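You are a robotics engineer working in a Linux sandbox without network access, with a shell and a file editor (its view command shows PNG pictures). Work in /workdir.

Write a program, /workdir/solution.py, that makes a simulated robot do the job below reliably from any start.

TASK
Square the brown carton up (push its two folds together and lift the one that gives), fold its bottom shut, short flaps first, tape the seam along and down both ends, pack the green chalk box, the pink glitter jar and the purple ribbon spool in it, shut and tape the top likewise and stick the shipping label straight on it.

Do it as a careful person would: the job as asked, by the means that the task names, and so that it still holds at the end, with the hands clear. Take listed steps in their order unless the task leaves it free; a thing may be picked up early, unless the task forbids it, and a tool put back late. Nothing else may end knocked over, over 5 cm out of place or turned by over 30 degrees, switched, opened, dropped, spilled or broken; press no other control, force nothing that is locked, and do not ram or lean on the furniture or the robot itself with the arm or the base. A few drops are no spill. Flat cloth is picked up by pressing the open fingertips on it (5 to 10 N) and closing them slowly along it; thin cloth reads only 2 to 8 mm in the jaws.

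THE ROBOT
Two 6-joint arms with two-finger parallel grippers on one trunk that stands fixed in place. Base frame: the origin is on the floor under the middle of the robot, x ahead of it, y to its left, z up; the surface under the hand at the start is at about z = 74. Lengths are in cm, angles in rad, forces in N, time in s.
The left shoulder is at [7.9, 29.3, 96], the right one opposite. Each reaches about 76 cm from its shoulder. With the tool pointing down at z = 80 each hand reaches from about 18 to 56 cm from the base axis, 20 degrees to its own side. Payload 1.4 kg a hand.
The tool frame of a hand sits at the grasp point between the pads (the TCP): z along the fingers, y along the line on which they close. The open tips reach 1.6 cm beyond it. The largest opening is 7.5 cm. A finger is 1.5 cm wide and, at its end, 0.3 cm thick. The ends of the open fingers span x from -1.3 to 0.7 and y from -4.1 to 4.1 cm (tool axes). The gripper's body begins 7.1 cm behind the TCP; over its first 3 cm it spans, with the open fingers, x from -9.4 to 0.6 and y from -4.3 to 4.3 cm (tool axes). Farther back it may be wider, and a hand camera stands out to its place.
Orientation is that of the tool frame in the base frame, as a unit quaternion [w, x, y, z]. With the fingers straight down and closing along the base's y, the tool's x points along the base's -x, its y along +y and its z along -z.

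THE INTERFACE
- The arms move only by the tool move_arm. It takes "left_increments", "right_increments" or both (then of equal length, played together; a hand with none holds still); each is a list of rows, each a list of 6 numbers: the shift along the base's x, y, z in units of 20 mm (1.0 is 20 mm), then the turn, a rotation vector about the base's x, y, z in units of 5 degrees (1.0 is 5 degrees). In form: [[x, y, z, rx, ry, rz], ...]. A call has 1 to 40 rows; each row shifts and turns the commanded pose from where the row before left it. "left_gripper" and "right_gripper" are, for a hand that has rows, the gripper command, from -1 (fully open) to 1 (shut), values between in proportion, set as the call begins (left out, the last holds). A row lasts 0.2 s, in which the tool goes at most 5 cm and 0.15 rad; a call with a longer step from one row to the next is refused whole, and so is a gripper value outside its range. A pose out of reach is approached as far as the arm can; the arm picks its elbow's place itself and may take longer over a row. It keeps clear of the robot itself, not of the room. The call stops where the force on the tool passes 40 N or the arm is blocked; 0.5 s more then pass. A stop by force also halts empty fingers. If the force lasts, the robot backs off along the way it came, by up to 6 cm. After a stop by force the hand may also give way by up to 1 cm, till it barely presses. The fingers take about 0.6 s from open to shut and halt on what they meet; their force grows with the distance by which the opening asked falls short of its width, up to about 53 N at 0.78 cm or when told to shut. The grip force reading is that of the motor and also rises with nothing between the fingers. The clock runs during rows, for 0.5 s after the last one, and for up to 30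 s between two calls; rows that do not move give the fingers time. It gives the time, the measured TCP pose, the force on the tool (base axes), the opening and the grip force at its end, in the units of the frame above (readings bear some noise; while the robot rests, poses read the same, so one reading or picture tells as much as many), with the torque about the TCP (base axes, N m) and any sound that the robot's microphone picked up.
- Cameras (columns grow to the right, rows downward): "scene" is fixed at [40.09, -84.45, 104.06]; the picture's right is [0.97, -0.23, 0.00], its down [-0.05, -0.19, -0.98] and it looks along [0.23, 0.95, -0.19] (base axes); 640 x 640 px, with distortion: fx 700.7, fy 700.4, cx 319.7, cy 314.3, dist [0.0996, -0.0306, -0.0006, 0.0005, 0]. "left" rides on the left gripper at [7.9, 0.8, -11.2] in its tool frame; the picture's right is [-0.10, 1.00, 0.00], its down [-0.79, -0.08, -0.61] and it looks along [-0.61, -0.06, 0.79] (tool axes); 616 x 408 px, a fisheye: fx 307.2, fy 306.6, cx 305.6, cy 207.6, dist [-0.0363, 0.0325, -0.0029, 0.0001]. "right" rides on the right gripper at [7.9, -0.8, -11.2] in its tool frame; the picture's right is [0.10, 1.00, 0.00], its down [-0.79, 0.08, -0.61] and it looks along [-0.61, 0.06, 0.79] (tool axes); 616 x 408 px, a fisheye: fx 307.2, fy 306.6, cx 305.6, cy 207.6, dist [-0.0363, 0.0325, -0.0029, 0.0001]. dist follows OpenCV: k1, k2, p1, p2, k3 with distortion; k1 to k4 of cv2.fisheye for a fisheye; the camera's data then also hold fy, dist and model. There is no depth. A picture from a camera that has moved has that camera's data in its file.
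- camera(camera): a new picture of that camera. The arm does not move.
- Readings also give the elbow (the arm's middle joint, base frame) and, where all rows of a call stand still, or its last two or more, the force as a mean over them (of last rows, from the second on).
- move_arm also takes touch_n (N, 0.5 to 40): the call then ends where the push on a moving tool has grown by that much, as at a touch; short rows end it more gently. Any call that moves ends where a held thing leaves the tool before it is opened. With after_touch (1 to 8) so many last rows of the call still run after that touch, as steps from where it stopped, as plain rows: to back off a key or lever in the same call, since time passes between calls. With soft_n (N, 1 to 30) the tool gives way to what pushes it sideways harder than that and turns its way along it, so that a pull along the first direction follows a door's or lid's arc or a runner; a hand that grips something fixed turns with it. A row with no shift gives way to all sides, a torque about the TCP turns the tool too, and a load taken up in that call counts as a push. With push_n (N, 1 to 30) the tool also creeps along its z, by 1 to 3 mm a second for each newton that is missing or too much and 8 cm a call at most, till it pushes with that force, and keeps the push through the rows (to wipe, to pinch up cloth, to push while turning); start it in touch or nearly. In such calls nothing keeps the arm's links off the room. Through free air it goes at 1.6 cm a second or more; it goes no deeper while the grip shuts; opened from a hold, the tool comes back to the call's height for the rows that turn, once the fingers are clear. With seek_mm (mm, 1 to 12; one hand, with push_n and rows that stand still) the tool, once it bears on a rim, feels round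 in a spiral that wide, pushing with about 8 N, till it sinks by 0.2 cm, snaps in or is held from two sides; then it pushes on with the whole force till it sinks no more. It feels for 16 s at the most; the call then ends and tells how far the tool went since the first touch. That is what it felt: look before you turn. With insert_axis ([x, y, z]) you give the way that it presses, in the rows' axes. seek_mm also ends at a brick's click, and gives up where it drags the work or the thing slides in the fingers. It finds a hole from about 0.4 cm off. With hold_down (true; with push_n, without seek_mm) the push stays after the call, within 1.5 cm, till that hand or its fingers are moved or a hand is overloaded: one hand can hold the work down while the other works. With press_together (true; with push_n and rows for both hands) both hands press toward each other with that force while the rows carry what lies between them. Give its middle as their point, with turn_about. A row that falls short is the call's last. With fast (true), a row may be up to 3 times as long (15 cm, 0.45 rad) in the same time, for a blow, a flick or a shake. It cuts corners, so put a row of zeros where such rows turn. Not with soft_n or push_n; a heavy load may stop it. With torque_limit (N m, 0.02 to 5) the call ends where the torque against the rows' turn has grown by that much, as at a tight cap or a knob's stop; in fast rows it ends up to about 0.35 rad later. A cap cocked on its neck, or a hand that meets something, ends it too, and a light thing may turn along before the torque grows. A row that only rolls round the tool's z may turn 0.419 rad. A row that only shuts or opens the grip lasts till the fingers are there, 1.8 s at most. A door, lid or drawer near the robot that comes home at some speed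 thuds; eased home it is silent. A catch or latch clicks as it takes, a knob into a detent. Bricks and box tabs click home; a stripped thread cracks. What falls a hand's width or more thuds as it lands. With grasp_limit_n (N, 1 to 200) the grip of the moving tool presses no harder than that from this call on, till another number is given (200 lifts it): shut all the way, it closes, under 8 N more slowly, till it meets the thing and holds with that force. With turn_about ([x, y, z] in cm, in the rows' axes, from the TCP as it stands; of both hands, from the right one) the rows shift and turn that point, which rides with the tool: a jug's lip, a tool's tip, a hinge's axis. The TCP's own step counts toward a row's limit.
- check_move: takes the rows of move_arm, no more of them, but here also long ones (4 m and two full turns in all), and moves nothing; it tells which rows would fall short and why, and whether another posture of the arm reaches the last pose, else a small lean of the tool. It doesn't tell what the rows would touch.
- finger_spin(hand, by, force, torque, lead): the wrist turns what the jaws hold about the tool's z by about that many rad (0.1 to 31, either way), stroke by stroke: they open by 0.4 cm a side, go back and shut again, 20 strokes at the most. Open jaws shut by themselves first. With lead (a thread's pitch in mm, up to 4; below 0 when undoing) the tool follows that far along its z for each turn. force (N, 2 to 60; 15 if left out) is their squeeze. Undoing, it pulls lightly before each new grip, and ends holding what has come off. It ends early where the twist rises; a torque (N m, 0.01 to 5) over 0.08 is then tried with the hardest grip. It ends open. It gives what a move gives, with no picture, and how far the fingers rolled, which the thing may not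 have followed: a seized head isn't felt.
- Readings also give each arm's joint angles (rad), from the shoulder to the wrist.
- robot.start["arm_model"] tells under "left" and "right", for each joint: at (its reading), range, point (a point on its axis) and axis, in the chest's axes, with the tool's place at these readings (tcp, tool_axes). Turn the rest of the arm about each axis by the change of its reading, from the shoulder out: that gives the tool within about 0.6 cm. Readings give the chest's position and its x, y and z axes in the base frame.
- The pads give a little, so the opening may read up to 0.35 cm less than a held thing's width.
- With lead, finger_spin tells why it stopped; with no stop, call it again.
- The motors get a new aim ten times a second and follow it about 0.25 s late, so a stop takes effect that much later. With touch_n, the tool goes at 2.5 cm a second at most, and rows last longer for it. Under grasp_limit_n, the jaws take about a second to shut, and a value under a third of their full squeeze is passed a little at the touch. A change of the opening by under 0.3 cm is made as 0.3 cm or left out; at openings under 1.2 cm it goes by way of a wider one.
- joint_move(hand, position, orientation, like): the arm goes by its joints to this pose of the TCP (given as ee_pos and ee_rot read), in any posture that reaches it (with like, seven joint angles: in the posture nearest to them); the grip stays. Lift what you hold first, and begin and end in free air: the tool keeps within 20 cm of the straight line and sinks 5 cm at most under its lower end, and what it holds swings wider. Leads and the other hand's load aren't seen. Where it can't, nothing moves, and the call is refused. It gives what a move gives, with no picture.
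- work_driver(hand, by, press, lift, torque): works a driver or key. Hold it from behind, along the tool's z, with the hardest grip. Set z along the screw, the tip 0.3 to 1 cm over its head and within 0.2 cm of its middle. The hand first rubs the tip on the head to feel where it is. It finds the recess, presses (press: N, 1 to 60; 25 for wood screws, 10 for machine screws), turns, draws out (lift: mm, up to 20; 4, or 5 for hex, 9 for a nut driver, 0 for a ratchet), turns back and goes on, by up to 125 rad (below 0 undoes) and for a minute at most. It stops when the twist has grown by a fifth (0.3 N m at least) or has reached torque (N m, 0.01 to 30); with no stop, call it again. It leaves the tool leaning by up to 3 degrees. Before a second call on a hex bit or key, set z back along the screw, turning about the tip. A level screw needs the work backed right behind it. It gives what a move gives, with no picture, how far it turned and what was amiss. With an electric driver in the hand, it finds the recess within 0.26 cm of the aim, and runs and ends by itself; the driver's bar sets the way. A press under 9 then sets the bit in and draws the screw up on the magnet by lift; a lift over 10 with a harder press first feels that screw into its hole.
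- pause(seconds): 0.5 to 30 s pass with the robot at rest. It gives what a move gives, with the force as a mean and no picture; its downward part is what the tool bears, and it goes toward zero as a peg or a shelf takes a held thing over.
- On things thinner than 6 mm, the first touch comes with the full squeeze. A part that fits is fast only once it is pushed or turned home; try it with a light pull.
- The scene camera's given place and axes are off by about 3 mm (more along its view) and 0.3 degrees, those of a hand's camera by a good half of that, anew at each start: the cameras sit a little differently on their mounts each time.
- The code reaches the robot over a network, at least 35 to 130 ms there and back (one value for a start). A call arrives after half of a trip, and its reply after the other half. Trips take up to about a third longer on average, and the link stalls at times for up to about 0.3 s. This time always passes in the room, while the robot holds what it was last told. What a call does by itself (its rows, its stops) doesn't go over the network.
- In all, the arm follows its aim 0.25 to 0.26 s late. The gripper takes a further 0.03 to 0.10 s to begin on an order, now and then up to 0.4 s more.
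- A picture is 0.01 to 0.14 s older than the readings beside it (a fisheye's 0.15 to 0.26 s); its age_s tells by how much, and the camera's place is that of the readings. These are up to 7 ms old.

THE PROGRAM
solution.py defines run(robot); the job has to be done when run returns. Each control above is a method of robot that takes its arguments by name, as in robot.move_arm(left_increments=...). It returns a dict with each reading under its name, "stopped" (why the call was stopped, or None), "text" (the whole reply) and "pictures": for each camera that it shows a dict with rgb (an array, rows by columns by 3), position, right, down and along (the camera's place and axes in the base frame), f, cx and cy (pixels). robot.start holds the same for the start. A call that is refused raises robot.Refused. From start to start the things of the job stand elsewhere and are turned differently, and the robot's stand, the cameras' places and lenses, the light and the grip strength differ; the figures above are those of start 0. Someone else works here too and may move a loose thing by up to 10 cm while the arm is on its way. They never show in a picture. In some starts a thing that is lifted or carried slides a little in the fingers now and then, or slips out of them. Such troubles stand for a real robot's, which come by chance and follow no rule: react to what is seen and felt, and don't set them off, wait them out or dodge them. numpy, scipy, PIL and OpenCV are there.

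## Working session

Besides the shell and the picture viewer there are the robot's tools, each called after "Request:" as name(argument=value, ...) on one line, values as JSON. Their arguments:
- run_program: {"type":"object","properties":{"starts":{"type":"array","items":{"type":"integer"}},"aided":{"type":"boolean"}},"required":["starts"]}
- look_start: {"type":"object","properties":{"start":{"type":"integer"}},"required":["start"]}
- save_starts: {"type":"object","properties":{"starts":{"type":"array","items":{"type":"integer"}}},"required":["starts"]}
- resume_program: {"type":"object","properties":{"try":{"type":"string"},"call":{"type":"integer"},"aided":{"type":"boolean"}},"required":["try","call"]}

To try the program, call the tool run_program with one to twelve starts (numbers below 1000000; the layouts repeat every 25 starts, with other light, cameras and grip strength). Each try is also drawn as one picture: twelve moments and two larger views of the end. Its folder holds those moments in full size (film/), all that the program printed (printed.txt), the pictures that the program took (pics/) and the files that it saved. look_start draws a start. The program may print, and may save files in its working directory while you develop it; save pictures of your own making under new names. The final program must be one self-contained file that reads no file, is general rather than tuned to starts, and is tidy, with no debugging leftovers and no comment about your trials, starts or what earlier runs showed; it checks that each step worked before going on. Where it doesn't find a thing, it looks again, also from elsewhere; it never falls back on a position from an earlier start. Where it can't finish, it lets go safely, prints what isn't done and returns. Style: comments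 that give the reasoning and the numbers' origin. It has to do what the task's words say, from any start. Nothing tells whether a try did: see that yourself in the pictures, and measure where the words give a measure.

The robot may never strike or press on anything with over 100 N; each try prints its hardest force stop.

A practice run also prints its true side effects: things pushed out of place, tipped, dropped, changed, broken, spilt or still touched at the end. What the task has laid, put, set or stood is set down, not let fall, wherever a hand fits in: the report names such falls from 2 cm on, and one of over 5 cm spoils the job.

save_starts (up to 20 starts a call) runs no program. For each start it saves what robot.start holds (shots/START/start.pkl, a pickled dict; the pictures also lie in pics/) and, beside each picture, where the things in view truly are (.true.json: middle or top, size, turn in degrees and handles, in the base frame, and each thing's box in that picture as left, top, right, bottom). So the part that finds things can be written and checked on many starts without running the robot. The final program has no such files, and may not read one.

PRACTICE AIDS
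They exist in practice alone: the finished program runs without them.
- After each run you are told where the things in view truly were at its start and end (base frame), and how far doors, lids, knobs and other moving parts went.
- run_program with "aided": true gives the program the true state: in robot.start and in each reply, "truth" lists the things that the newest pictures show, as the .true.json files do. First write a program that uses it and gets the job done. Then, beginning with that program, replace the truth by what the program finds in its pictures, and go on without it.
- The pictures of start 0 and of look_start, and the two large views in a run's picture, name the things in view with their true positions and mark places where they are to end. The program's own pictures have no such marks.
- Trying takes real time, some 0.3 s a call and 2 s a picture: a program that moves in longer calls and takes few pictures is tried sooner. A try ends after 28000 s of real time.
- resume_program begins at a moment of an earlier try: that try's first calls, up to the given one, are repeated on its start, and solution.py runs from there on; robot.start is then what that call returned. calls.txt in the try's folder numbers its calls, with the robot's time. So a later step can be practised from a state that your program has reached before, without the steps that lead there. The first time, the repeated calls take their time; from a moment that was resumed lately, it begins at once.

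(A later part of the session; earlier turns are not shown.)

```bash
cd /workdir; cut -c1-230 runs/110_start153/log.txt | sed -n '/===== 6/,/===== 7/p' | head -70; echo ......; cut -c1-230 runs/110_start153/log.txt | sed -n '/===== 8/,$p' | head -90
```

```text
===== 6 turn it over
  catch up 296 right True [1.4 0.4 6.5] [ 7.9 -7.4 -1.5]
  !! margin 298 right -0.4 [-0.1  1.5  0.2  1.6  0.5  0.5]
  #299 z 85.6 box 0.5 -6.2 0.4 yaw 2 tilt -179 l in box 11.1 -9.8 2.6 lag 0.1 0.0 -0.0 r in box -7.7 -6.3 -5.2 lag 2.6 -0.2 5.5
  !! margin 299 right -0.4 [-0.1  1.5  0.2  1.6  0.5  0.5]
  #300 z 85.6 box 0.5 -6.3 0.4 yaw 2 tilt -179 l in box 10.8 -9.9 2.1 lag -0.3 0.1 0.4 r in box -7.7 -6.3 -5.1 lag 2.5 -0.3 5.5
  !! margin 300 right -0.48 [-0.1  1.4  0.2  1.7  0.5  0.5]
  ERR 301 right [0.013, 0.099, -0.212, 0.095] carry
  #301 z 91.8 box 0.4 -5.7 -5.7 yaw 2 tilt -180 l in box 10.0 -9.1 -4.3 lag -1.2 -0.2 0.8 r in box -7.3 -6.1 -5.0 lag 3.0 0.1 -0.7
  !! margin 301 right -0.39 [-0.1  1.4  0.2  1.6  0.5  0.6]
  ERR 302 right [0.027, -0.106, 0.142, -0.211] carry
  #302 z 91.8 box 1.6 -2.4 -5.7 yaw 19 tilt -180 l in box 9.0 -4.1 -7.5 lag -2.5 0.6 4.0 r in box -7.7 -6.0 -5.7 lag 2.4 0.7 0.1
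  ERR 303 right [0.029, -0.038, 0.205, -0.264] carry
  #303 z 85.5 box 1.8 -3.1 0.5 yaw 19 tilt -180 l in box 7.2 -5.7 -6.6 lag -4.5 0.7 9.2 r in box -7.7 -6.2 -5.6 lag 2.5 0.2 6.1
  STOP 304 stopped in row 3 (left hand): the arm was blocked (hand on something outside); the commanded pose is now the measured one
TROUBLE stopped in row 3 (left hand): the arm was blocked (hand on something outside); the commanded pose is now the measured one ['quarter_turn:carry(last, 0.5, 0)', 'carry:rig.play({side: [rig.aim(side).toward(en']
  ERR 309 right [-0.0, 0.048, -0.095, 0.164] stepped
  ERR 311 right [-0.0, 0.01, -0.077, 0.129] stepped
  ERR 312 right [-0.0, 0.013, -0.081, 0.138] stepped
  catch up 313 left False [-0.1  0.4 -1. ] [-0.9  2.4 -1. ]
  catch up 315 right False [ 0.5  0.  -1.2] [-1.4 -3.3  0.5]
  #321 SEE 48.4 -8.3 150.8 S sh -0 (90 90 90 90) q 0.92 | err 0.1 0.8 0.0 8 wall 88.3 B 90,90,90,90 T 0,0,0,-
  #325 z 85.6 box 0.9 -3.8 0.5 yaw 7 tilt -180 l in box 11.4 -6.4 2.8 lag 0.2 0.1 -0.1 r in box -10.4 -5.4 1.1 lag -0.0 0.3 -0.6
  #326 z 85.6 box 0.9 -4.7 0.6 yaw 3 tilt 180 l in box 10.8 -8.3 2.6 lag -0.0 0.2 0.1 r in box -10.4 -5.5 1.1 lag 0.2 0.2 -0.4
  #327 z 91.8 box 0.3 -1.1 -5.4 yaw 2 tilt 91 l in box 10.9 -4.3 4.5 lag 0.1 -0.1 0.1 r in box -10.5 -4.8 1.3 lag 0.2 -0.0 0.2
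  #328 z 91.8 box 0.4 -1.0 -5.6 yaw 0 tilt 90 l in box 10.6 -4.4 4.7 lag -0.3 -0.0 0.9 r in box -10.3 -5.0 1.1 lag 0.2 0.0 -0.6
  #329 z 85.5 box 0.2 -1.1 -4.2 yaw 0 tilt 90 l in box 10.5 -3.1 4.9 lag -0.6 -0.0 1.0 r in box -10.2 -4.9 1.1 lag 0.1 0.0 0.7
  #330 z 85.5 box 0.3 -1.1 -4.2 yaw -0 tilt 90 l in box 11.3 -1.7 4.8 lag 0.4 -0.2 -0.3 r in box -10.5 -4.0 1.2 lag -0.1 0.1 -0.1
  #336 SEE 48.8 -10.1 136.5 L sh -2 (0 0 10 0) q 0.91 | err 0.0 0.1 0.0 1 wall 88.3 B 90,90,90,90 T 0,0,0,1
  confirm [-0.7  1.   1. ] 0.94 0.9
  #340 z 81.3 box 0.3 -3.4 0.0 yaw 1 tilt 90 l in box 10.0 0.1 3.3 lag 0.2 0.0 -0.1 r in box -10.4 0.4 3.7 lag -0.1 0.3 -0.4
  #341 z 81.3 box 0.9 -2.8 0.1 yaw 4 tilt 90 l in box 9.1 -0.3 2.3 lag -0.3 0.1 0.4 r in box -10.4 0.5 3.7 lag 0.3 0.1 -0.4
  #342 z 86.6 box 0.6 1.1 -3.9 yaw 3 tilt -21 l in box 9.1 0.5 5.3 lag -0.1 0.1 0.8 r in box -10.5 0.6 3.2 lag 0.4 -0.0 -0.3
  #343 z 86.6 box 0.5 0.9 -3.7 yaw 2 tilt -20 l in box 9.1 0.7 5.2 lag -0.1 0.0 0.9 r in box -10.3 0.5 3.3 lag 0.5 -0.1 0.1
  #344 z 82.4 box 0.5 0.1 -3.1 yaw 4 tilt -0 l in box 9.1 -0.5 4.8 lag -0.5 0.2 1.6 r in box -10.3 0.7 3.3 lag 0.2 0.1 0.2
  #345 z 82.4 box 0.6 0.1 -3.1 yaw 4 tilt -0 l in box 9.8 -0.5 3.1 lag 0.4 0.2 0.0 r in box -10.6 0.8 3.0 lag 0.0 0.2 -0.1
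  #351 SEE 46.2 -12.3 138.4 S sh -2 (-5 0 0 0) q 0.92 | err -0.0 0.5 -0.0 2 wall 88.3 B -,-,-,90 T 0,0,0,1
CKPT 7 351 728.9
===== 7 pack it
......
===== 8 fold its top
  confirm [0.  1.5 2.4] 0.9 0.84
  #458 SEE 49.0 -14.7 135.3 S sh -5 (-5 0 0 0) q 0.91 | err -0.3 0.4 -0.0 2 wall 88.2 B 90,90,90,90 T 0,0,0,0
  confirm [ 0.   1.3 -1.6] 0.96 0.91
#464 astride l tip 41.5 -7.6 91.2 lag 0.1 -0.1 0.2 (0 -1 0) F (0 0 1) g 6.06
#464 astride r tip 56.9 -21.9 89.8 lag 0.2 0.2 0.3 (0 0 0) F (0 0 1) g 5.97
  #466 9 behind ['-0.3 -0.2', '0.2 0.2'] X ['0.0 -0.2', '0.0 0.2']  l(9 r5.7 y0.1) r(5 r5.2 y0.0) box 48.6 -14.9 79.3 yaw 137 z (0 0 10) wall 88.2 B 90,90,90,90 T 8,9,0,0
  #467 17 behind ['-0.3 0.0', '0.2 0.2'] X ['0.0 -0.2', '0.0 0.4']  l(15 r5.7 y0.1) r(13 r5.2 y0.0) box 48.6 -14.9 79.3 yaw 137 z (0 0 10) wall 88.2 B 90,90,90,90 T 15,17,0,0
  #468 26 behind ['-0.1 -0.0', '0.2 -0.6'] X ['0.0 -0.2', '0.0 -0.3']  l(24 r5.4 y0.1) r(31 r5.2 y0.1) box 48.5 -14.9 79.3 yaw 136 z (0 0 10) wall 88.2 B 90,90,90,90 T 24,36,0,0
  #469 35 behind ['-0.1 0.0', '0.2 -0.3'] X ['0.0 -0.2', '0.0 -0.7']  l(33 r5.5 y0.1) r(36 r5.2 y0.1) box 48.5 -14.9 79.3 yaw 136 z (0 0 10) wall 88.2 B 90,90,90,90 T 32,41,0,0
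  #470 45 behind ['-0.2 0.1', '0.3 0.1'] X ['0.0 -0.1', '0.0 -0.5']  l(43 r5.6 y0.1) r(42 r5.1 y0.1) box 48.5 -14.9 79.3 yaw 136 z (0 0 10) wall 88.2 B 90,90,90,90 T 42,45,0,0
  #471 58 behind ['-0.4 0.1', '0.4 0.4'] X ['0.0 -0.0', '0.0 -0.0']  l(56 r5.8 y0.0) r(51 r5.1 y0.1) box 48.5 -14.9 79.2 yaw 136 z (0 0 10) wall 88.2 B 90,90,90,90 T 56,54,0,0
  #472 75 behind ['-0.6 0.5', '0.3 0.1'] X ['0.0 0.6', '0.0 0.1']  l(69 r6.0 y0.1) r(71 r5.1 y0.1) box 48.5 -14.9 79.2 yaw 136 z (0 0 10) wall 88.2 B 90,90,90,90 T 71,74,0,0
  #473 105 behind ['-0.2 -0.4', '0.4 -0.4'] X ['0.0 0.1', '0.0 -0.3']  l(107 r5.7 y-0.2) r(106 r5.0 y0.2) box 48.5 -14.9 79.2 yaw 136 z (0 0 10) wall 88.2 B 90,90,90,90 T 120,110,0,0
  ERR 474 left [0.001, 0.066, -0.04, 0.132] fold_short
  #474 138 behind ['0.1 0.5', '0.2 -0.4'] X ['0.0 0.7', '0.0 -0.8']  l(130 r5.4 y-0.5) r(140 r5.2 y0.3) box 48.5 -14.9 79.2 yaw 136 z (0 0 10) wall 88.2 B 90,90,90,90 T 144,143,0,0
  #482 SEE 48.4 -14.2 134.1 S sh -7 (90 90 0 0) q 0.90 | err -0.5 0.4 -0.1 3 wall 88.2 B -,-,-,90 T 87,86,0,-2
#487 shut l tip 47.5 -2.7 89.1 lag -0.3 0.6 -0.3 (0 0 0) F (-4 2 1) g 0.0
  #490  box 48.4 -14.9 79.2 yaw 137 z (0 0 10) wall 88.2 B -,-,-,90 T 87,86,0,-2
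  #498 SEE 48.3 -14.3 134.7 S sh -7 (90 90 0 0) q 0.90 | err -0.5 0.3 -0.1 2 wall 88.2 B -,-,-,90 T 87,86,0,-2
#503 shut l tip 47.3 -2.9 89.1 lag -0.2 0.4 -0.3 (0 0 0) F (-2 3 2) g 0.0
  #506  box 48.4 -14.9 79.2 yaw 137 z (0 0 10) wall 88.2 B -,-,-,90 T 87,86,0,-2
  #514 SEE 48.3 -14.3 134.7 S sh -7 (90 90 0 0) q 0.90 | err -0.5 0.3 -0.1 2 wall 88.2 B -,-,-,90 T 87,86,0,-2
#519 shut l tip 47.2 -2.7 89.1 lag -0.3 0.7 -0.3 (0 0 0) F (-3 2 0) g 0.0
  #522  box 48.5 -14.9 79.2 yaw 137 z (0 0 10) wall 88.2 B -,-,-,- T 87,86,0,-2
  #530 SEE 48.3 -14.4 134.0 S sh -8 (90 90 0 0) q 0.90 | err -0.5 0.2 -0.1 3 wall 88.2 B -,-,-,90 T 87,86,0,-2
#535 shut l tip 47.3 -2.8 89.0 lag -0.2 0.5 -0.4 (1 0 0) F (-1 1 1) g 0.0
  #538  box 48.4 -14.9 79.2 yaw 137 z (0 0 10) wall 88.2 B -,-,-,90 T 87,86,0,-2
  #546 SEE 48.3 -14.4 134.8 S sh -7 (90 90 0 0) q 0.90 | err -0.5 0.3 -0.1 2 wall 88.2 B -,-,-,90 T 87,86,0,-2
#551 shut l tip 47.2 -2.9 88.9 lag -0.3 0.4 -0.5 (1 0 0) F (-3 2 1) g 0.0
  #554  box 48.4 -14.9 79.2 yaw 137 z (0 0 10) wall 88.2 B -,-,-,90 T 87,86,0,-2
  #562 SEE 48.2 -14.4 134.6 S sh -8 (90 90 0 0) q 0.90 | err -0.5 0.2 -0.1 2 wall 88.2 B -,-,-,90 T 87,86,0,-2
#567 shut l tip 47.0 -2.8 89.0 lag -0.4 0.6 -0.4 (0 0 0) F (-3 2 0) g 0.0
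  #570  box 48.4 -14.9 79.2 yaw 137 z (0 0 10) wall 88.2 B -,-,-,90 T 87,86,0,-2
  #578 SEE 48.3 -14.4 134.2 S sh -8 (90 90 0 0) q 0.90 | err -0.5 0.2 -0.1 3 wall 88.2 B -,-,-,90 T 87,86,0,-2
TROUBLE the flaps do not stay folded []
  #586 SEE 48.3 -14.2 134.5 S sh -7 (90 90 0 0) q 0.90 | err -0.5 0.4 -0.1 2 wall 88.2 B -,-,-,90 T 87,86,0,-2
#591 shut l tip 47.2 -2.7 89.2 lag -0.3 0.6 -0.3 (1 0 0) F (-3 2 1) g 0.0
  #594  box 48.4 -14.9 79.2 yaw 137 z (0 0 10) wall 88.2 B -,-,-,90 T 87,86,0,-2
  #602 SEE 48.3 -14.3 134.3 S sh -8 (90 90 0 0) q 0.90 | err -0.6 0.3 -0.1 2 wall 88.2 B -,-,-,90 T 87,86,0,-2
#607 shut l tip 47.2 -2.8 89.2 lag -0.2 0.4 -0.2 (0 0 1) F (-2 2 1) g 0.0
  #610  box 48.4 -14.9 79.2 yaw 137 z (0 0 10) wall 88.2 B -,-,-,90 T 87,86,0,-2
  #618 SEE 48.3 -14.3 134.4 S sh -7 (90 90 0 0) q 0.90 | err -0.6 0.3 -0.1 2 wall 88.2 B -,-,-,90 T 87,86,0,-2
#623 shut l tip 47.2 -2.9 89.2 lag -0.3 0.4 -0.2 (0 0 0) F (-1 1 2) g 0.0
  #626  box 48.4 -14.9 79.2 yaw 137 z (0 0 10) wall 88.2 B -,-,-,90 T 87,86,0,-2
  #634 SEE 48.3 -14.3 134.2 S sh -8 (90 90 0 0) q 0.90 | err -0.5 0.3 -0.1 3 wall 88.2 B -,-,-,90 T 87,86,0,-2
#639 shut l tip 47.4 -2.9 88.7 lag -0.1 0.4 -0.7 (1 1 1) F (-3 1 1) g 0.0
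  #642  box 48.4 -14.9 79.2 yaw 137 z (0 0 10) wall 88.2 B -,-,-,90 T 87,86,0,-2
  #650 SEE 48.3 -14.4 135.1 S sh -7 (90 90 0 0) q 0.90 | err -0.5 0.2 -0.1 2 wall 88.2 B -,-,-,90 T 87,86,0,-2
#655 shut l tip 47.2 -3.1 89.2 lag -0.3 0.3 -0.2 (0 0 0) F (-2 1 1) g 0.0
  #658  box 48.4 -14.9 79.2 yaw 137 z (0 0 10) wall 88.2 B -,-,-,90 T 87,86,0,-2
  #666 SEE 48.3 -14.3 134.3 S sh -7 (90 90 0 0) q 0.90 | err -0.5 0.3 -0.1 2 wall 88.2 B -,-,-,90 T 87,86,0,-2
#671 shut l tip 47.3 -2.9 89.0 lag -0.3 0.4 -0.4 (1 1 1) F (-3 2 1) g 0.0
  #674  box 48.4 -14.9 79.2 yaw 137 z (0 0 10) wall 88.2 B -,-,-,90 T 87,86,0,-2
  #682 SEE 48.2 -14.4 134.6 S sh -8 (90 90 0 0) q 0.90 | err -0.5 0.2 -0.1 2 wall 88.2 B -,-,-,90 T 87,86,0,-2
#687 shut l tip 46.9 -3.1 89.2 lag -0.5 0.3 -0.2 (0 1 1) F (-2 2 2) g 0.0
  #690  box 48.4 -14.9 79.2 yaw 137 z (0 0 10) wall 88.2 B -,-,-,90 T 87,86,0,-2
  #698 SEE 48.3 -14.3 134.8 S sh -7 (90 90 0 0) q 0.90 | err -0.5 0.3 -0.1 2 wall 88.2 B -,-,-,90 T 87,86,0,-2
TROUBLE the flaps do not stay folded []
  #706 SEE 48.3 -14.3 134.8 S sh -7 (90 90 0 0) q 0.90 | err -0.5 0.3 -0.1 2 wall 88.2 B -,-,-,90 T 87,86,0,-2
#711 shut l tip 47.1 -2.9 89.2 lag -0.4 0.4 -0.3 (0 0 0) F (-2 3 0) g 0.0
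  #714  box 48.4 -14.9 79.2 yaw 137 z (0 0 10) wall 88.2 B -,-,-,90 T 87,86,0,-2
  #722 SEE 48.4 -14.2 133.9 S sh -8 (90 90 0 5) q 0.90 | err -0.5 0.4 -0.1 3 wall 88.2 B -,-,-,90 T 87,86,0,-2
#727 shut l tip 47.0 -3.2 89.1 lag -0.4 0.3 -0.3 (0 0 0) F (-2 2 1) g 0.0
  #730  box 48.4 -14.9 79.2 yaw 137 z (0 0 10) wall 88.2 B -,-,-,90 T 87,86,0,-2
  #738 SEE 48.3 -14.3 134.6 S sh -7 (90 90 0 0) q 0.90 | err -0.5 0.3 -0.1 2 wall 88.2 B -,-,-,90 T 87,86,0,-2
#743 shut l tip 47.1 -2.9 89.0 lag -0.4 0.4 -0.4 (0 1 1) F (-2 3 0) g 0.0
  #746  box 48.4 -14.9 79.2 yaw 137 z (0 0 10) wall 88.2 B -,-,-,90 T 87,86,0,-2
  #754 SEE 48.3 -14.4 134.7 S sh -7 (90 90 0 0) q 0.90 | err -0.5 0.2 -0.1 2 wall 88.2 B -,-,-,90 T 87,86,0,-2
#759 shut l tip 47.2 -3.1 89.0 lag -0.3 0.4 -0.5 (0 1 1) F (-2 1 1) g 0.0
  #762  box 48.4 -14.9 79.2 yaw 137 z (0 0 10) wall 88.2 B -,-,-,90 T 87,86,0,-2
  #770 SEE 48.3 -14.3 134.4 S sh -7 (90 90 0 0) q 0.90 | err -0.5 0.3 -0.1 2 wall 88.2 B -,-,-,90 T 87,86,0,-2
#775 shut l tip 47.2 -3.0 89.0 lag -0.4 0.3 -0.4 (0 1 0) F (-2 2 0) g 0.0
  #778  box 48.4 -14.9 79.2 yaw 137 z (0 0 10) wall 88.2 B -,-,-,90 T 87,86,0,-2
  #786 SEE 48.3 -14.4 134.3 S sh -8 (90 90 0 0) q 0.90 | err -0.5 0.2 -0.1 2 wall 88.2 B -,-,-,90 T 87,86,0,-2
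#791 shut l tip 47.1 -3.0 89.2 lag -0.3 0.4 -0.2 (0 1 1) F (-3 3 0) g 0.0
  #794  box 48.5 -14.9 79.2 yaw 137 z (0 0 10) wall 88.2 B -,-,-,- T 87,86,0,-2
  #802 SEE 48.3 -14.3 134.0 S sh -8 (90 90 0 0) q 0.90 | err -0.6 0.3 -0.1 3 wall 88.2 B -,-,-,90 T 87,86,0,-2
#807 shut l tip 47.1 -3.0 89.0 lag -0.5 0.3 -0.4 (0 1 0) F (-3 2 1) g 0.0
  #810  box 48.5 -14.9 79.2 yaw 137 z (0 0 10) wall 88.2 B -,-,-,- T 87,86,0,-2
  #818 SEE 48.3 -14.3 134.3 S sh -8 (90 90 0 0) q 0.90 | err -0.5 0.2 -0.1 2 wall 88.2 B -,-,-,90 T 87,86,0,-2
TROUBLE the flaps do not stay folded []
  #826 SEE 48.3 -14.3 134.9 S sh -7 (90 90 0 0) q 0.90 | err -0.5 0.3 -0.1 2 wall 88.2 B -,-,-,90 T 87,86,0,-2
#831 shut l tip 47.0 -3.1 89.1 lag -0.5 0.2 -0.3 (0 0 0) F (-3 2 2) g 0.0
  #834  box 48.4 -14.9 79.2 yaw 137 z (0 0 10) wall 88.2 B -,-,-,90 T 87,86,0,-2
  #842 SEE 48.3 -14.3 134.2 S sh -8 (90 90 0 5) q 0.90 | err -0.5 0.3 -0.1 3 wall 88.2 B -,-,-,90 T 87,86,0,-2
#847 shut l tip 46.8 -3.4 89.1 lag -0.4 0.2 -0.2 (0 1 1) F (-2 1 1) g 0.0
  #850  box 48.4 -14.9 79.2 yaw 137 z (0 0 10) wall 88.2 B -,-,-,90 T 87,86,0,-2
  #858 SEE 48.3 -14.3 134.3 S sh -8 (90 90 0 0) q 0.90 | err -0.5 0.3 -0.1 2 wall 88.2 B -,-,-,90 T 87,86,0,-2
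#863 shut l tip 47.1 -2.9 88.7 lag -0.4 0.4 -0.7 (1 1 0) F (-3 2 2) g 0.0
```

```bash
cd /workdir; grep -h -A1 'shut l' runs/109*/log.txt runs/110_start1{52,54,55,57,58,59,62,63,64,69,72}/log.txt | grep 'shut l' | awk '{print $NF}' | sort | uniq -c; for d in runs/109* runs/110*; do echo -n "$(basename $d): "; sed -n '/===== 4/,/===== 6/p' $d/log.txt | grep SEE | sed -E 's/.* sh (-?[0-9]+) .* wall ([0-9.]+).*/\1\/\2/' | tr '\n' ' '; echo -n ' | '; sed -n '/===== 8/,/===== 10/p' $d/log.txt | grep SEE | head -6| sed -E 's/.* sh (-?[0-9]+) .* wall ([0-9.]+).*/\1\/\2/' | tr '\n' ' '; echo; done;  cut -c1-230 runs/110_start153/log.txt | sed -n '/===== 5/,/===== 6/p'
```

```text
      2 0.23
      3 0.24
     24 0.25
     48 0.26
     15 0.27
      1 0.28
109_start150: 1/87.2 -2/90.0 0/89.3 -1/89.5  | -2/89.5 0/89.5 0/89.5 0/89.5 1/89.5 -3/89.5 
109_start151: 3/85.6 0/87.6 0/87.9 1/88.1 1/88.1  | -4/88.1 -4/88.1 -4/88.1 -4/88.1 -5/88.1 
109_start156: 0/88.0 1/88.3 1/88.9 -0/89.2  | -1/89.1 0/89.1 1/89.1 1/89.1 -2/89.1 
109_start160: 3/87.2 0/88.4 1/88.3 2/88.1  | -2/88.1 -2/88.1 -3/88.1 -2/88.1 -5/88.0 
109_start161: 3/86.8 1/88.8 1/88.7 2/89.2 -2/89.6  | -0/89.6 1/89.6 -1/89.6 1/91.8 1/90.7 1/90.6 
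109_start165: 0/87.2 3/87.2 2/88.2 3/88.7 -1/88.8  | -3/88.8 -2/88.8 -1/88.8 -1/88.8 -4/88.8 
109_start166: 2/87.2 2/87.2 0/87.9 1/88.4 -0/88.3  | -3/88.3 -3/88.3 -3/88.3 -2/88.3 -4/88.3 
109_start167: 5/88.2 2/90.2 3/89.5 -2/89.8  | 3/89.8 4/89.8 3/89.7 3/89.7 -6/89.7 
109_start168: 1/87.2 1/87.7 1/87.8 1/87.7  | -5/87.7 -4/87.7 -4/87.7 -2/87.7 -4/87.7 -2/87.8 
109_start170: 1/87.2 -0/88.5 1/88.5 -0/88.4  | -3/88.4 -3/88.4 -3/88.4 -3/88.5 -4/88.4 
109_start171: 0/87.2 2/87.2 0/87.7 1/88.2 -0/88.2  | -3/88.2 -1/88.2 -2/88.2 -2/88.2 -0/89.1 -2/89.1 
109_start174: 0/87.8 0/87.5 1/87.9 1/87.6  | -4/87.6 -3/87.6 -4/87.6 -3/87.6 -3/87.8 -4/87.8 
110_start152:  | 
110_start153: -4/87.2 -5/88.2 -4/88.2 -0/88.3  | -5/88.2 -7/88.2 -7/88.2 -7/88.2 -8/88.2 -7/88.2 
110_start154: 1/87.8 2/87.4 2/87.8 1/87.7  | -3/87.7 -2/87.7 -2/87.7 -1/88.7 -3/88.7 
110_start155:  | 
110_start157:  | 
110_start158: -0/87.9 -1/89.4 0/88.9 -1/89.1  | -3/89.1 -2/89.1 -2/89.1 -1/90.6 -0/90.5 -0/90.5 
110_start159:  | 
110_start162: 2/86.9 1/87.2 0/88.3 1/88.4 -1/88.4  | -3/88.4 -1/88.4 -3/88.4 -3/88.4 -2/89.1 -2/89.0 
110_start163: -1/88.6 -3/90.1 -1/89.5 -3/89.8  | -1/89.8 -2/89.8 -3/88.3 -2/89.1 -4/89.1 
110_start164: 1/87.8 -1/89.7 -0/89.3 -1/89.5  | -1/89.5 -1/89.5 -0/89.5 -0/89.5 -2/89.5 
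110_start169: 3/87.2 2/88.0 3/87.6 3/87.6  | -2/87.6 -2/87.6 -2/87.6 -2/87.6 -4/87.5 
110_start172: 1/87.2 1/87.2 1/87.5 2/87.6 1/87.5  | -4/87.5 -3/87.5 -4/87.5 -5/87.5 -4/87.5 -6/87.5 
===== 5 tape its bottom
  sees gun [ 53.3 -72.2  13. ] 0.74 2
  hover 231 gun [ 0.3  0.1 -1. ] 0.72
      err -0.5 -0.4 yaw -1.0
  hover 237 gun [-0.4 -0.1 -0.2] 0.7
      err -0.9 -0.4 yaw -1.2
#238 gun r tip 34.5 -72.6 75.0 lag 0.1 0.0 0.0 (0 0 0) F (-2 4 2) g 2.19
    gun centre off 0.6 -0.5 -0.0 yaw 13.0 tilt 1
  grip [0.5 0.2 0.6 2.3] 93 0.48
  confirm [ 0.   1.2 -4.8] 0.96 0.91
#247 down 28 l tip 41.1 -8.7 92.3 lag 0.3 -0.3 0.7 (-1 0 0) F (0 0 17) g 3.93
  #247  box 45.1 -13.1 86.1 yaw 139 z (0 0 -10) wall 88.3 B 90,90,90,90 T 0,-,1,-
#248 -12.4 -4.1 -10.0 0.0 0.0 at -12.2 0.3 -4.9 box -0.5 0.6  B 90,90,90,90 
    gun centre off -0.5 -0.3 0.3 yaw 120.0 tilt 93
#252 -11.5 -4.1 -10.0 0.0 0.0 at -12.2 0.2 -4.1 box -0.5 0.6  B 90,90,90,90 
#253 -11.5 -4.1 -10.0 5.0 0.0 at -12.5 0.2 -4.1 box -0.5 0.6 rip B 90,90,90,90 
#254 -11.5 -1.4 -10.0 5.0 0.0 at -12.5 0.1 -1.5 box -0.5 0.6 rip B 90,90,90,90 
#255 -11.5 -0.8 -10.0 2.8 0.0 at -12.3 0.2 -0.9 box -0.5 0.6  B 90,90,90,90 
#256 -11.5 -0.4 -10.0 2.8 0.0 at -12.0 0.2 -0.2 box -0.5 0.6  B 90,90,90,90 
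#257 -11.5 0.0 -10.0 2.8 0.0 at -11.1 0.3 0.6 box -0.5 0.6 rip B 90,90,90,90 
#258 -11.5 0.4 -10.0 2.8 0.0 at -8.7 1.0 0.8 box -0.5 0.6  B 90,90,90,90 
#259 -8.3 1.2 -10.0 0.3 5.5 at -7.9 0.7 1.0 box -0.5 0.6 rip B 90,90,90,90 
#260 -4.0 1.2 -10.0 0.3 5.5 at -4.2 0.4 1.1 box -0.5 0.6 rip B 90,90,90,90 
#266 2.0 1.2 20.0 0.3 5.5 at 2.2 0.3 1.3 box -0.4 0.6 rip, rip, rip, rip B 90,90,90,90 
#267 8.5 1.2 55.0 0.3 5.5 at 8.1 0.1 1.4 box -0.4 0.6 rip, rip, rip, rip B 90,90,90,90 
#268 9.2 1.2 55.0 0.3 4.5 at 10.2 -0.1 0.1 box -0.4 0.6  B 90,90,90,90 
#269 9.7 1.2 55.0 0.3 4.5 at 10.9 0.6 -1.4 box -0.4 0.6  B 90,90,90,90 
#270 11.5 -1.5 55.0 -3.0 0.5 at 10.5 1.1 -1.9 box -0.5 0.7  B 90,90,90,90 
#271 11.5 -1.6 55.0 -5.0 0.0 at 10.4 1.0 -1.8 box -0.5 0.7 rip B 90,90,90,90 
#272 11.5 -4.1 55.0 -5.0 0.0 at 10.4 0.8 -3.8 box -0.5 0.7  B 90,90,90,90 
  ERR 273 left [0.004, 0.078, 0.058, 0.142] roll
#273 11.5 -4.1 55.0 -6.0 0.0 at 9.9 1.1 -3.8 box -1.2 -0.2  B 90,90,90,90 
  ERR 274 left [0.006, 0.077, 0.06, 0.157] roll
#274 11.5 -4.1 55.0 -7.0 0.0 at 8.8 1.9 -3.6 box -2.1 -1.9  B 90,90,90,90 
#275 11.5 -4.1 27.0 -3.5 0.0 at 9.1 1.2 -4.1 box -2.5 -2.9 snap B 90,90,90,90 
#276 11.5 -4.1 27.0 0.0 0.0 at 11.6 0.3 -4.0 box -2.5 -2.9  B 90,90,90,90 
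#277 14.5 -4.1 27.0 0.0 0.0 at 14.7 0.2 -4.2 box -2.5 -2.9  B 90,90,90,90 
    gun centre off 0.9 -0.6 0.5 yaw 13.0 tilt 2
      err -1.1 -0.7 yaw -1.0
      err -1.1 -0.7 yaw -1.0
  #294 SEE 49.3 -11.9 158.1 S sh -0 (90 90 90 90) q 0.95 | err 0.3 0.1 0.0 2 wall 88.3 B 90,90,90,90 T 0,-,1,-2
  tape 1.0
  tape 1.0
  tape None
CKPT 6 294 602.8
===== 6 turn it over
```

```bash
cd /workdir; cat src/60_tape.py
```

```text
# ---------------------------------------------------------------- the tape gun
# Frame: origin on the table under the pressure roller as the gun lies on its side plate,
# x from the handle to the head, y toward the blade and the roll.

ROLLER, MIDPLANE, HANDLE = 1.2, 2.9, 2.2  # the roller's radius, the middle plane's height, the handle's width
GUN_WEIGHT, GUN_MIDDLE = 3.5, vec(-12, 5, MIDPLANE)
GUN_BALLS = np.array([(0, 0, z, 1.4) for z in (-1.6, 0, 1.6)] + [(-3, 1.5, z, 1.8) for z in (-1.2, 1.2)]
                     + [(-10.5 + 2.8 * cosd(t), 6.2 + 2.8 * sind(t), 0, 2.9) for t in range(0, 360, 45)]
                     + [(x, 3.35, 0, 1.9) for x in np.arange(-28.5, -14, 2.5)]) + (0, 0, MIDPLANE, 0)


def on_handle(x, lean, camera_to_head=False):
    return Pose((x, 3.35, MIDPLANE - 0.4), axes(vec(sind(lean), 0, -cosd(lean)), y=-Y if camera_to_head else Y))


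# Only the working grip lets the wrist lead the gun along the seam, but it takes a gun only near by and
# turned to the left. The others reach ever farther, and hold it ever farther from its weight.
WORK_GRIP = on_handle(-19, 10, True)
CARRY_GRIPS = [on_handle(*at) for at in ((-21.5, 10), (-21.5, 25), (-22, 40), (-24, 48))]


def carry_grip(rig, *places):
    """The first grip in which the gun is easily reached at all these places, or else the best."""
    return max(CARRY_GRIPS, key=lambda grip: min(0.15, *(rig.margin("right", place @ grip) for place in places)))


def burden(rig, grip):
    """Tells the right arm that it bears the gun in this grip."""
    arm = rig.arms["right"]
    arm.holds, arm.held = ("gun", grip), placed(grip.inv(), GUN_BALLS)
    arm.weight, arm.weight_at, arm.push_at = GUN_WEIGHT, grip.inv()(GUN_MIDDLE), grip.inv()(MIDPLANE * Z)


def take_gun(rig, choose):
    find(rig, "gun", "right")
    grip = close_in(rig, "right", "gun", choose, 6.0, hover=7)
    rig.homes.setdefault("gun", rig.things["gun"])
    rig.grip("right", 0, grasp_limit_n=200)
    st(rig, 'gun', 'right')  # DEV
    if not -0.4 < rig.gap("right") - HANDLE < 0.7:
        raise Trouble("missed the gun's handle")
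    burden(rig, grip)
    del rig.room["gun"]
    rise(rig, "right", 5, speed=1.0)
    showgun(rig, grip)  # DEV


def lay_gun(rig, place):
    grip = rig.arms["right"].holds[1]
    travel(rig, "right", eased(rig, "right", place @ grip + 4 * Z), speed=2.2)
    rig.settle("right")
    showgun(rig, grip)  # DEV
    rig.go("right", eased(rig, "right", place @ grip), speed=0.6)
    rig.arms["right"].empty()
    put(rig, "gun", place)
    rig.go("right", rig.aim("right"))  # the arm no longer bears its weight
    rig.grip("right", 6.0)
    showerr(rig, "gun", place)  # DEV
    rise(rig, "right", 7)
    showerr(rig, "gun", place)  # DEV


def move_gun(rig, place):
    for _ in range(3):
        if alike(rig.things["gun"], place, 2.5, 8):
            return
        take_gun(rig, lambda gun: carry_grip(rig, gun, place))
        lay_gun(rig, place)
        find(rig, "gun", "right")
    raise Trouble("the gun does not come to lie where it should")


def measure_grip(rig):
    """How the gun truly sits in the working grip, from the rims of its roll and core in the hand's camera."""
    def grip(dx, dy, dz, pitch):
        return WORK_GRIP.turned(rot(Y, pitch), WORK_GRIP.p) + (dx, dy, dz)

    def misses(numbers):
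        return ((view.project((tool @ grip(*numbers).inv())(points)) - pixels) * normals).sum(1)

    view, tool, ring, numbers = rig.look("right"), rig.where("right"), circle(1, 0, 90), np.zeros(4)
    warmth = view.chroma[..., 0] - view.chroma[..., 1]
    for reach in (35, 15, 7, 4):
        gun, found = tool @ grip(*numbers).inv(), []
        # Glare may bleach the roll, so its blue core leads.
        for radius, channel in [(3.75, -warmth)] + [(5.5, warmth)] * (reach < 10):
            rim = radius * ring + (-10.5, 6.2, 5.3)
            pixels, normals, sharp = view.edges(channel, gun(rim), ring @ gun.R.T, np.cross(Z, ring) @ gun.R.T, reach, 0.1)
            found.append((rim[sharp], pixels[sharp], normals[sharp]))
        points, pixels, normals = map(np.concatenate, zip(*found))
        if len(points) < 15:
            raise Trouble("the gun is not in the hand as it should be")
        numbers = least_squares(lambda numbers: np.r_[misses(numbers), reach * numbers * (0, 1, 1, 0.03)], numbers, loss="soft_l1").x
    note("  grip", numbers, len(points), np.median(np.abs(misses(numbers))))  # DEV
    numbers[1:] -= (numbers[1], 0, 1.2)  # what a gun that sits true reads, by the dark seam round its core
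    burden(rig, grip(*numbers))
    if not alike(grip(*numbers), WORK_GRIP, 1.6, 7):
        raise Trouble("the gun has slid in the fingers")
    return grip(*numbers)


def gun_tool(x, z, lean, grip=WORK_GRIP):
    """The tool, in the carton's top frame, with the roller at (x, z) and the handle leaning lean
    degrees the way it goes."""
    along, toward_blade = vec(-sind(lean), 0, -cosd(lean)), vec(-cosd(lean), 0, sind(lean))
    return Pose((x, 0, z), np.column_stack([along, toward_blade, np.cross(along, toward_blade)])) @ Pose(-MIDPLANE * Z) @ grip


AT_WALL = HALF[0] + ROLLER
TAIL = -4.1  # where the strip ends on each end wall: short of the other seam's strip
# The left hand on the far flap, low beside the gun's way and rolled so that its camera passes over the feeder.
BRACE = tip_at(vec(6, -5.6, 0), aslant(-51, 64) @ rot(Z, -55), EDGE)


def tape_seam(rig, carton):
    """Rolls one strip up the right end, along the seam and down the left end, where the blade cuts
    it. The left hand holds the flaps down, then the carton against the roller's push. Once the tape
    sticks the strip is finished come what may, as breaking off would tear it."""
    top, arm = carton.top(), rig.arms["right"]

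    def roll(x, z, lean, ahead, down, rest=0):
        held = vec(0, 0, rig.arms["left"].push[2]) - 0.6 * ahead * top.R[:, 0]
        rig.play({"right": rig.line("right", top @ gun_tool(x, z, lean, grip), speed=0.5, spin=0.05), "left": [rig.aim("left")]},
                 pushes={"right": top.R @ vec(ahead, 0, -down), "left": held}, rest=rest)
        at = top.inv()(rig.where("right")(arm.push_at))
        note(f'#{rig.robot.n}', f1((x, z, lean, ahead, down)), 'at', f1(at), 'box', f1((top.inv() @ true_box(rig)).p[:2]), rig.reply.get('heard', ''), flapstr(rig.robot.truth)[10:24])  # DEV
        return at

    def lay(x, z, lean, ahead, down, rest=0):
        """The tape sticks only under some 3 N, and then it is heard to rip off the roll; else press harder."""
        rig.sounds = ""
        for harder in (1, 1.2, 1.4):
            at = roll(x, z, lean, harder * ahead, harder * down, rest)
            if "snap" in rig.sounds:
                raise Trouble("the tape has torn")
            if "rip" in rig.sounds:
                break
            rest = 2
        return at

    travel(rig, "right", top @ gun_tool(-15, TAIL, -10), speed=2.2, rest=2)
    grip = measure_grip(rig)
    hold_shut(rig, carton)
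    roll(-AT_WALL - 0.9, TAIL, -10, 0, 0)
    rig.settle("right", point=arm.push_at)
    showgun(rig, grip)  # DEV
    roll(-AT_WALL, TAIL, -10, 0, 0)
    lay(-AT_WALL, TAIL, -10, 5, 0, rest=2)
    if "rip" not in rig.sounds:
        raise Trouble("the tape does not catch on the end wall")
    x, _, z = lay(-AT_WALL, -1.4, -10, 5, 0)
    # Over the edge the roller springs forward, 1.2 cm for each newton; it goes on from where it has got to.
    for z in np.arange(max(z + 0.4, -0.8), 3, 0.4):
        if x > -9.0:  # the long flaps begin 0.7 cm short of the wall
            break
        x = roll(-AT_WALL + max(0, z - 0.4), z, -10, 2.8, 0)[0]
    arm.aim, arm.push = top @ gun_tool(x, ROLLER, -10, grip), -5 * Z
    lay(x + 0.4, ROLLER, -10, 0.3, 5.5, rest=2)  # the tape tears if it is drawn over 4 cm without sticking
    lay(max(-4, x + 2), ROLLER, -10, 0.3, 5.5)
    carton.flaps[:] = 90
    rig.play({"left": [rig.aim("left")] * 2}, pushes={"left": NO_PUSH})
    rig.go("left", rig.aim("left") + (3 * Z + 2 * top.R[:, 0]), speed=1)
    rig.go("left", top @ BRACE + 3 * Z, top @ BRACE + 1.5 * Z, gap=0)
    rig.go("left", top @ BRACE, speed=0.5)
    rig.play({"left": [top @ BRACE] * 3}, pushes={"left": -9.5 * Z})
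    lay(2, ROLLER, 20, 0.3, 5.5)
    z = lay(8.5, ROLLER, 55, 0.3, 5.5)[2]
    for x in np.arange(9.2, 14.5, 0.5):
        if z < 0:
            break
        z = roll(x, ROLLER, 55, 0.3, 4.5)[2]
    roll(AT_WALL, -1.5, 55, -3, 0.5)
    roll(AT_WALL, -1.6, 55, -5, 0)
    lay(AT_WALL, TAIL, 55, -5, 0)
    # Raising the handle by some 20 degrees brings the blade onto the tape.
    for lean in (27, 18, 10):
        roll(AT_WALL, TAIL, lean, -3.5, 0)
        if "snap" in rig.sounds:
            break
    roll(AT_WALL, TAIL, lean, 0, 0)
    roll(AT_WALL + 3, TAIL, 27, 0, 0)
    rig.go("right", top @ gun_tool(AT_WALL + 4, 3, 27, grip), speed=1)
    rig.play({"left": [rig.aim("left")] * 2}, pushes={"left": NO_PUSH})
    rig.shift("left", 5 * Z)
    rig.room["carton"] = carton.block()


def shows(views, face, spots, beside):
    """The share of the spots on a face of the carton (a frame, z outward) that look unlike the bare card
    beside each in any view, as glare may hide that in one. None if most of them are out of sight."""
    points = face(np.stack([spots, *beside]))
    seen, unlike = np.zeros((2, len(spots)), bool)
    for view in views:
        if unit(view.pose.p - face.p) @ face.R[:, 2] > 0.45:  # seen more aslant, the tape's sheen hides its colour
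            clear, *looks = (view.sample(channel, points.reshape(-1, 3)).reshape(points.shape[:2])
                             for channel in (1.0 - view.hidden, np.log(view.light), *view.chroma.transpose(2, 0, 1)))
            looks, clear = np.stack(looks, 2), clear.min(0) > 0.9
            seen |= clear
            # Sheen may make the tape as light and as blue as card, but it stays redder (by 0.1 in log R/G).
            # So weighted, tape and label differ from card by 0.25 and more, card from card by under 0.15.
            unlike |= clear & (np.linalg.norm((looks[0] - looks[1:]) * (1, 2.5, 1), axis=2).min(0) > 0.16)
    return unlike[seen].mean() if seen.mean() > 0.6 else None


def check_tape(views, carton):
    """The strip must lie on both flaps all along, and run 3 cm down the ends, as far as these are in view."""
    top = carton.top()
    faces = [(top, np.arange(-9, 9.1, 1))] + [(top @ Pose(g * HALF[0] * X, rot(Y, 90 * g)), g * np.arange(1, 3.1, 0.4)) for g in (1, -1)]
    for face, xs in faces:
        spots = np.array([(x, y, 0) for x in xs for y in (-0.8, 0.8)])
        share = shows(views, face, spots, [spots * (1, 0, 0) + y * Y for y in (-5, 5)])
        note("  tape", share)  # DEV
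        if share is not None and share < 0.6:
            raise Trouble("the tape does not cover the seam and both ends")
```

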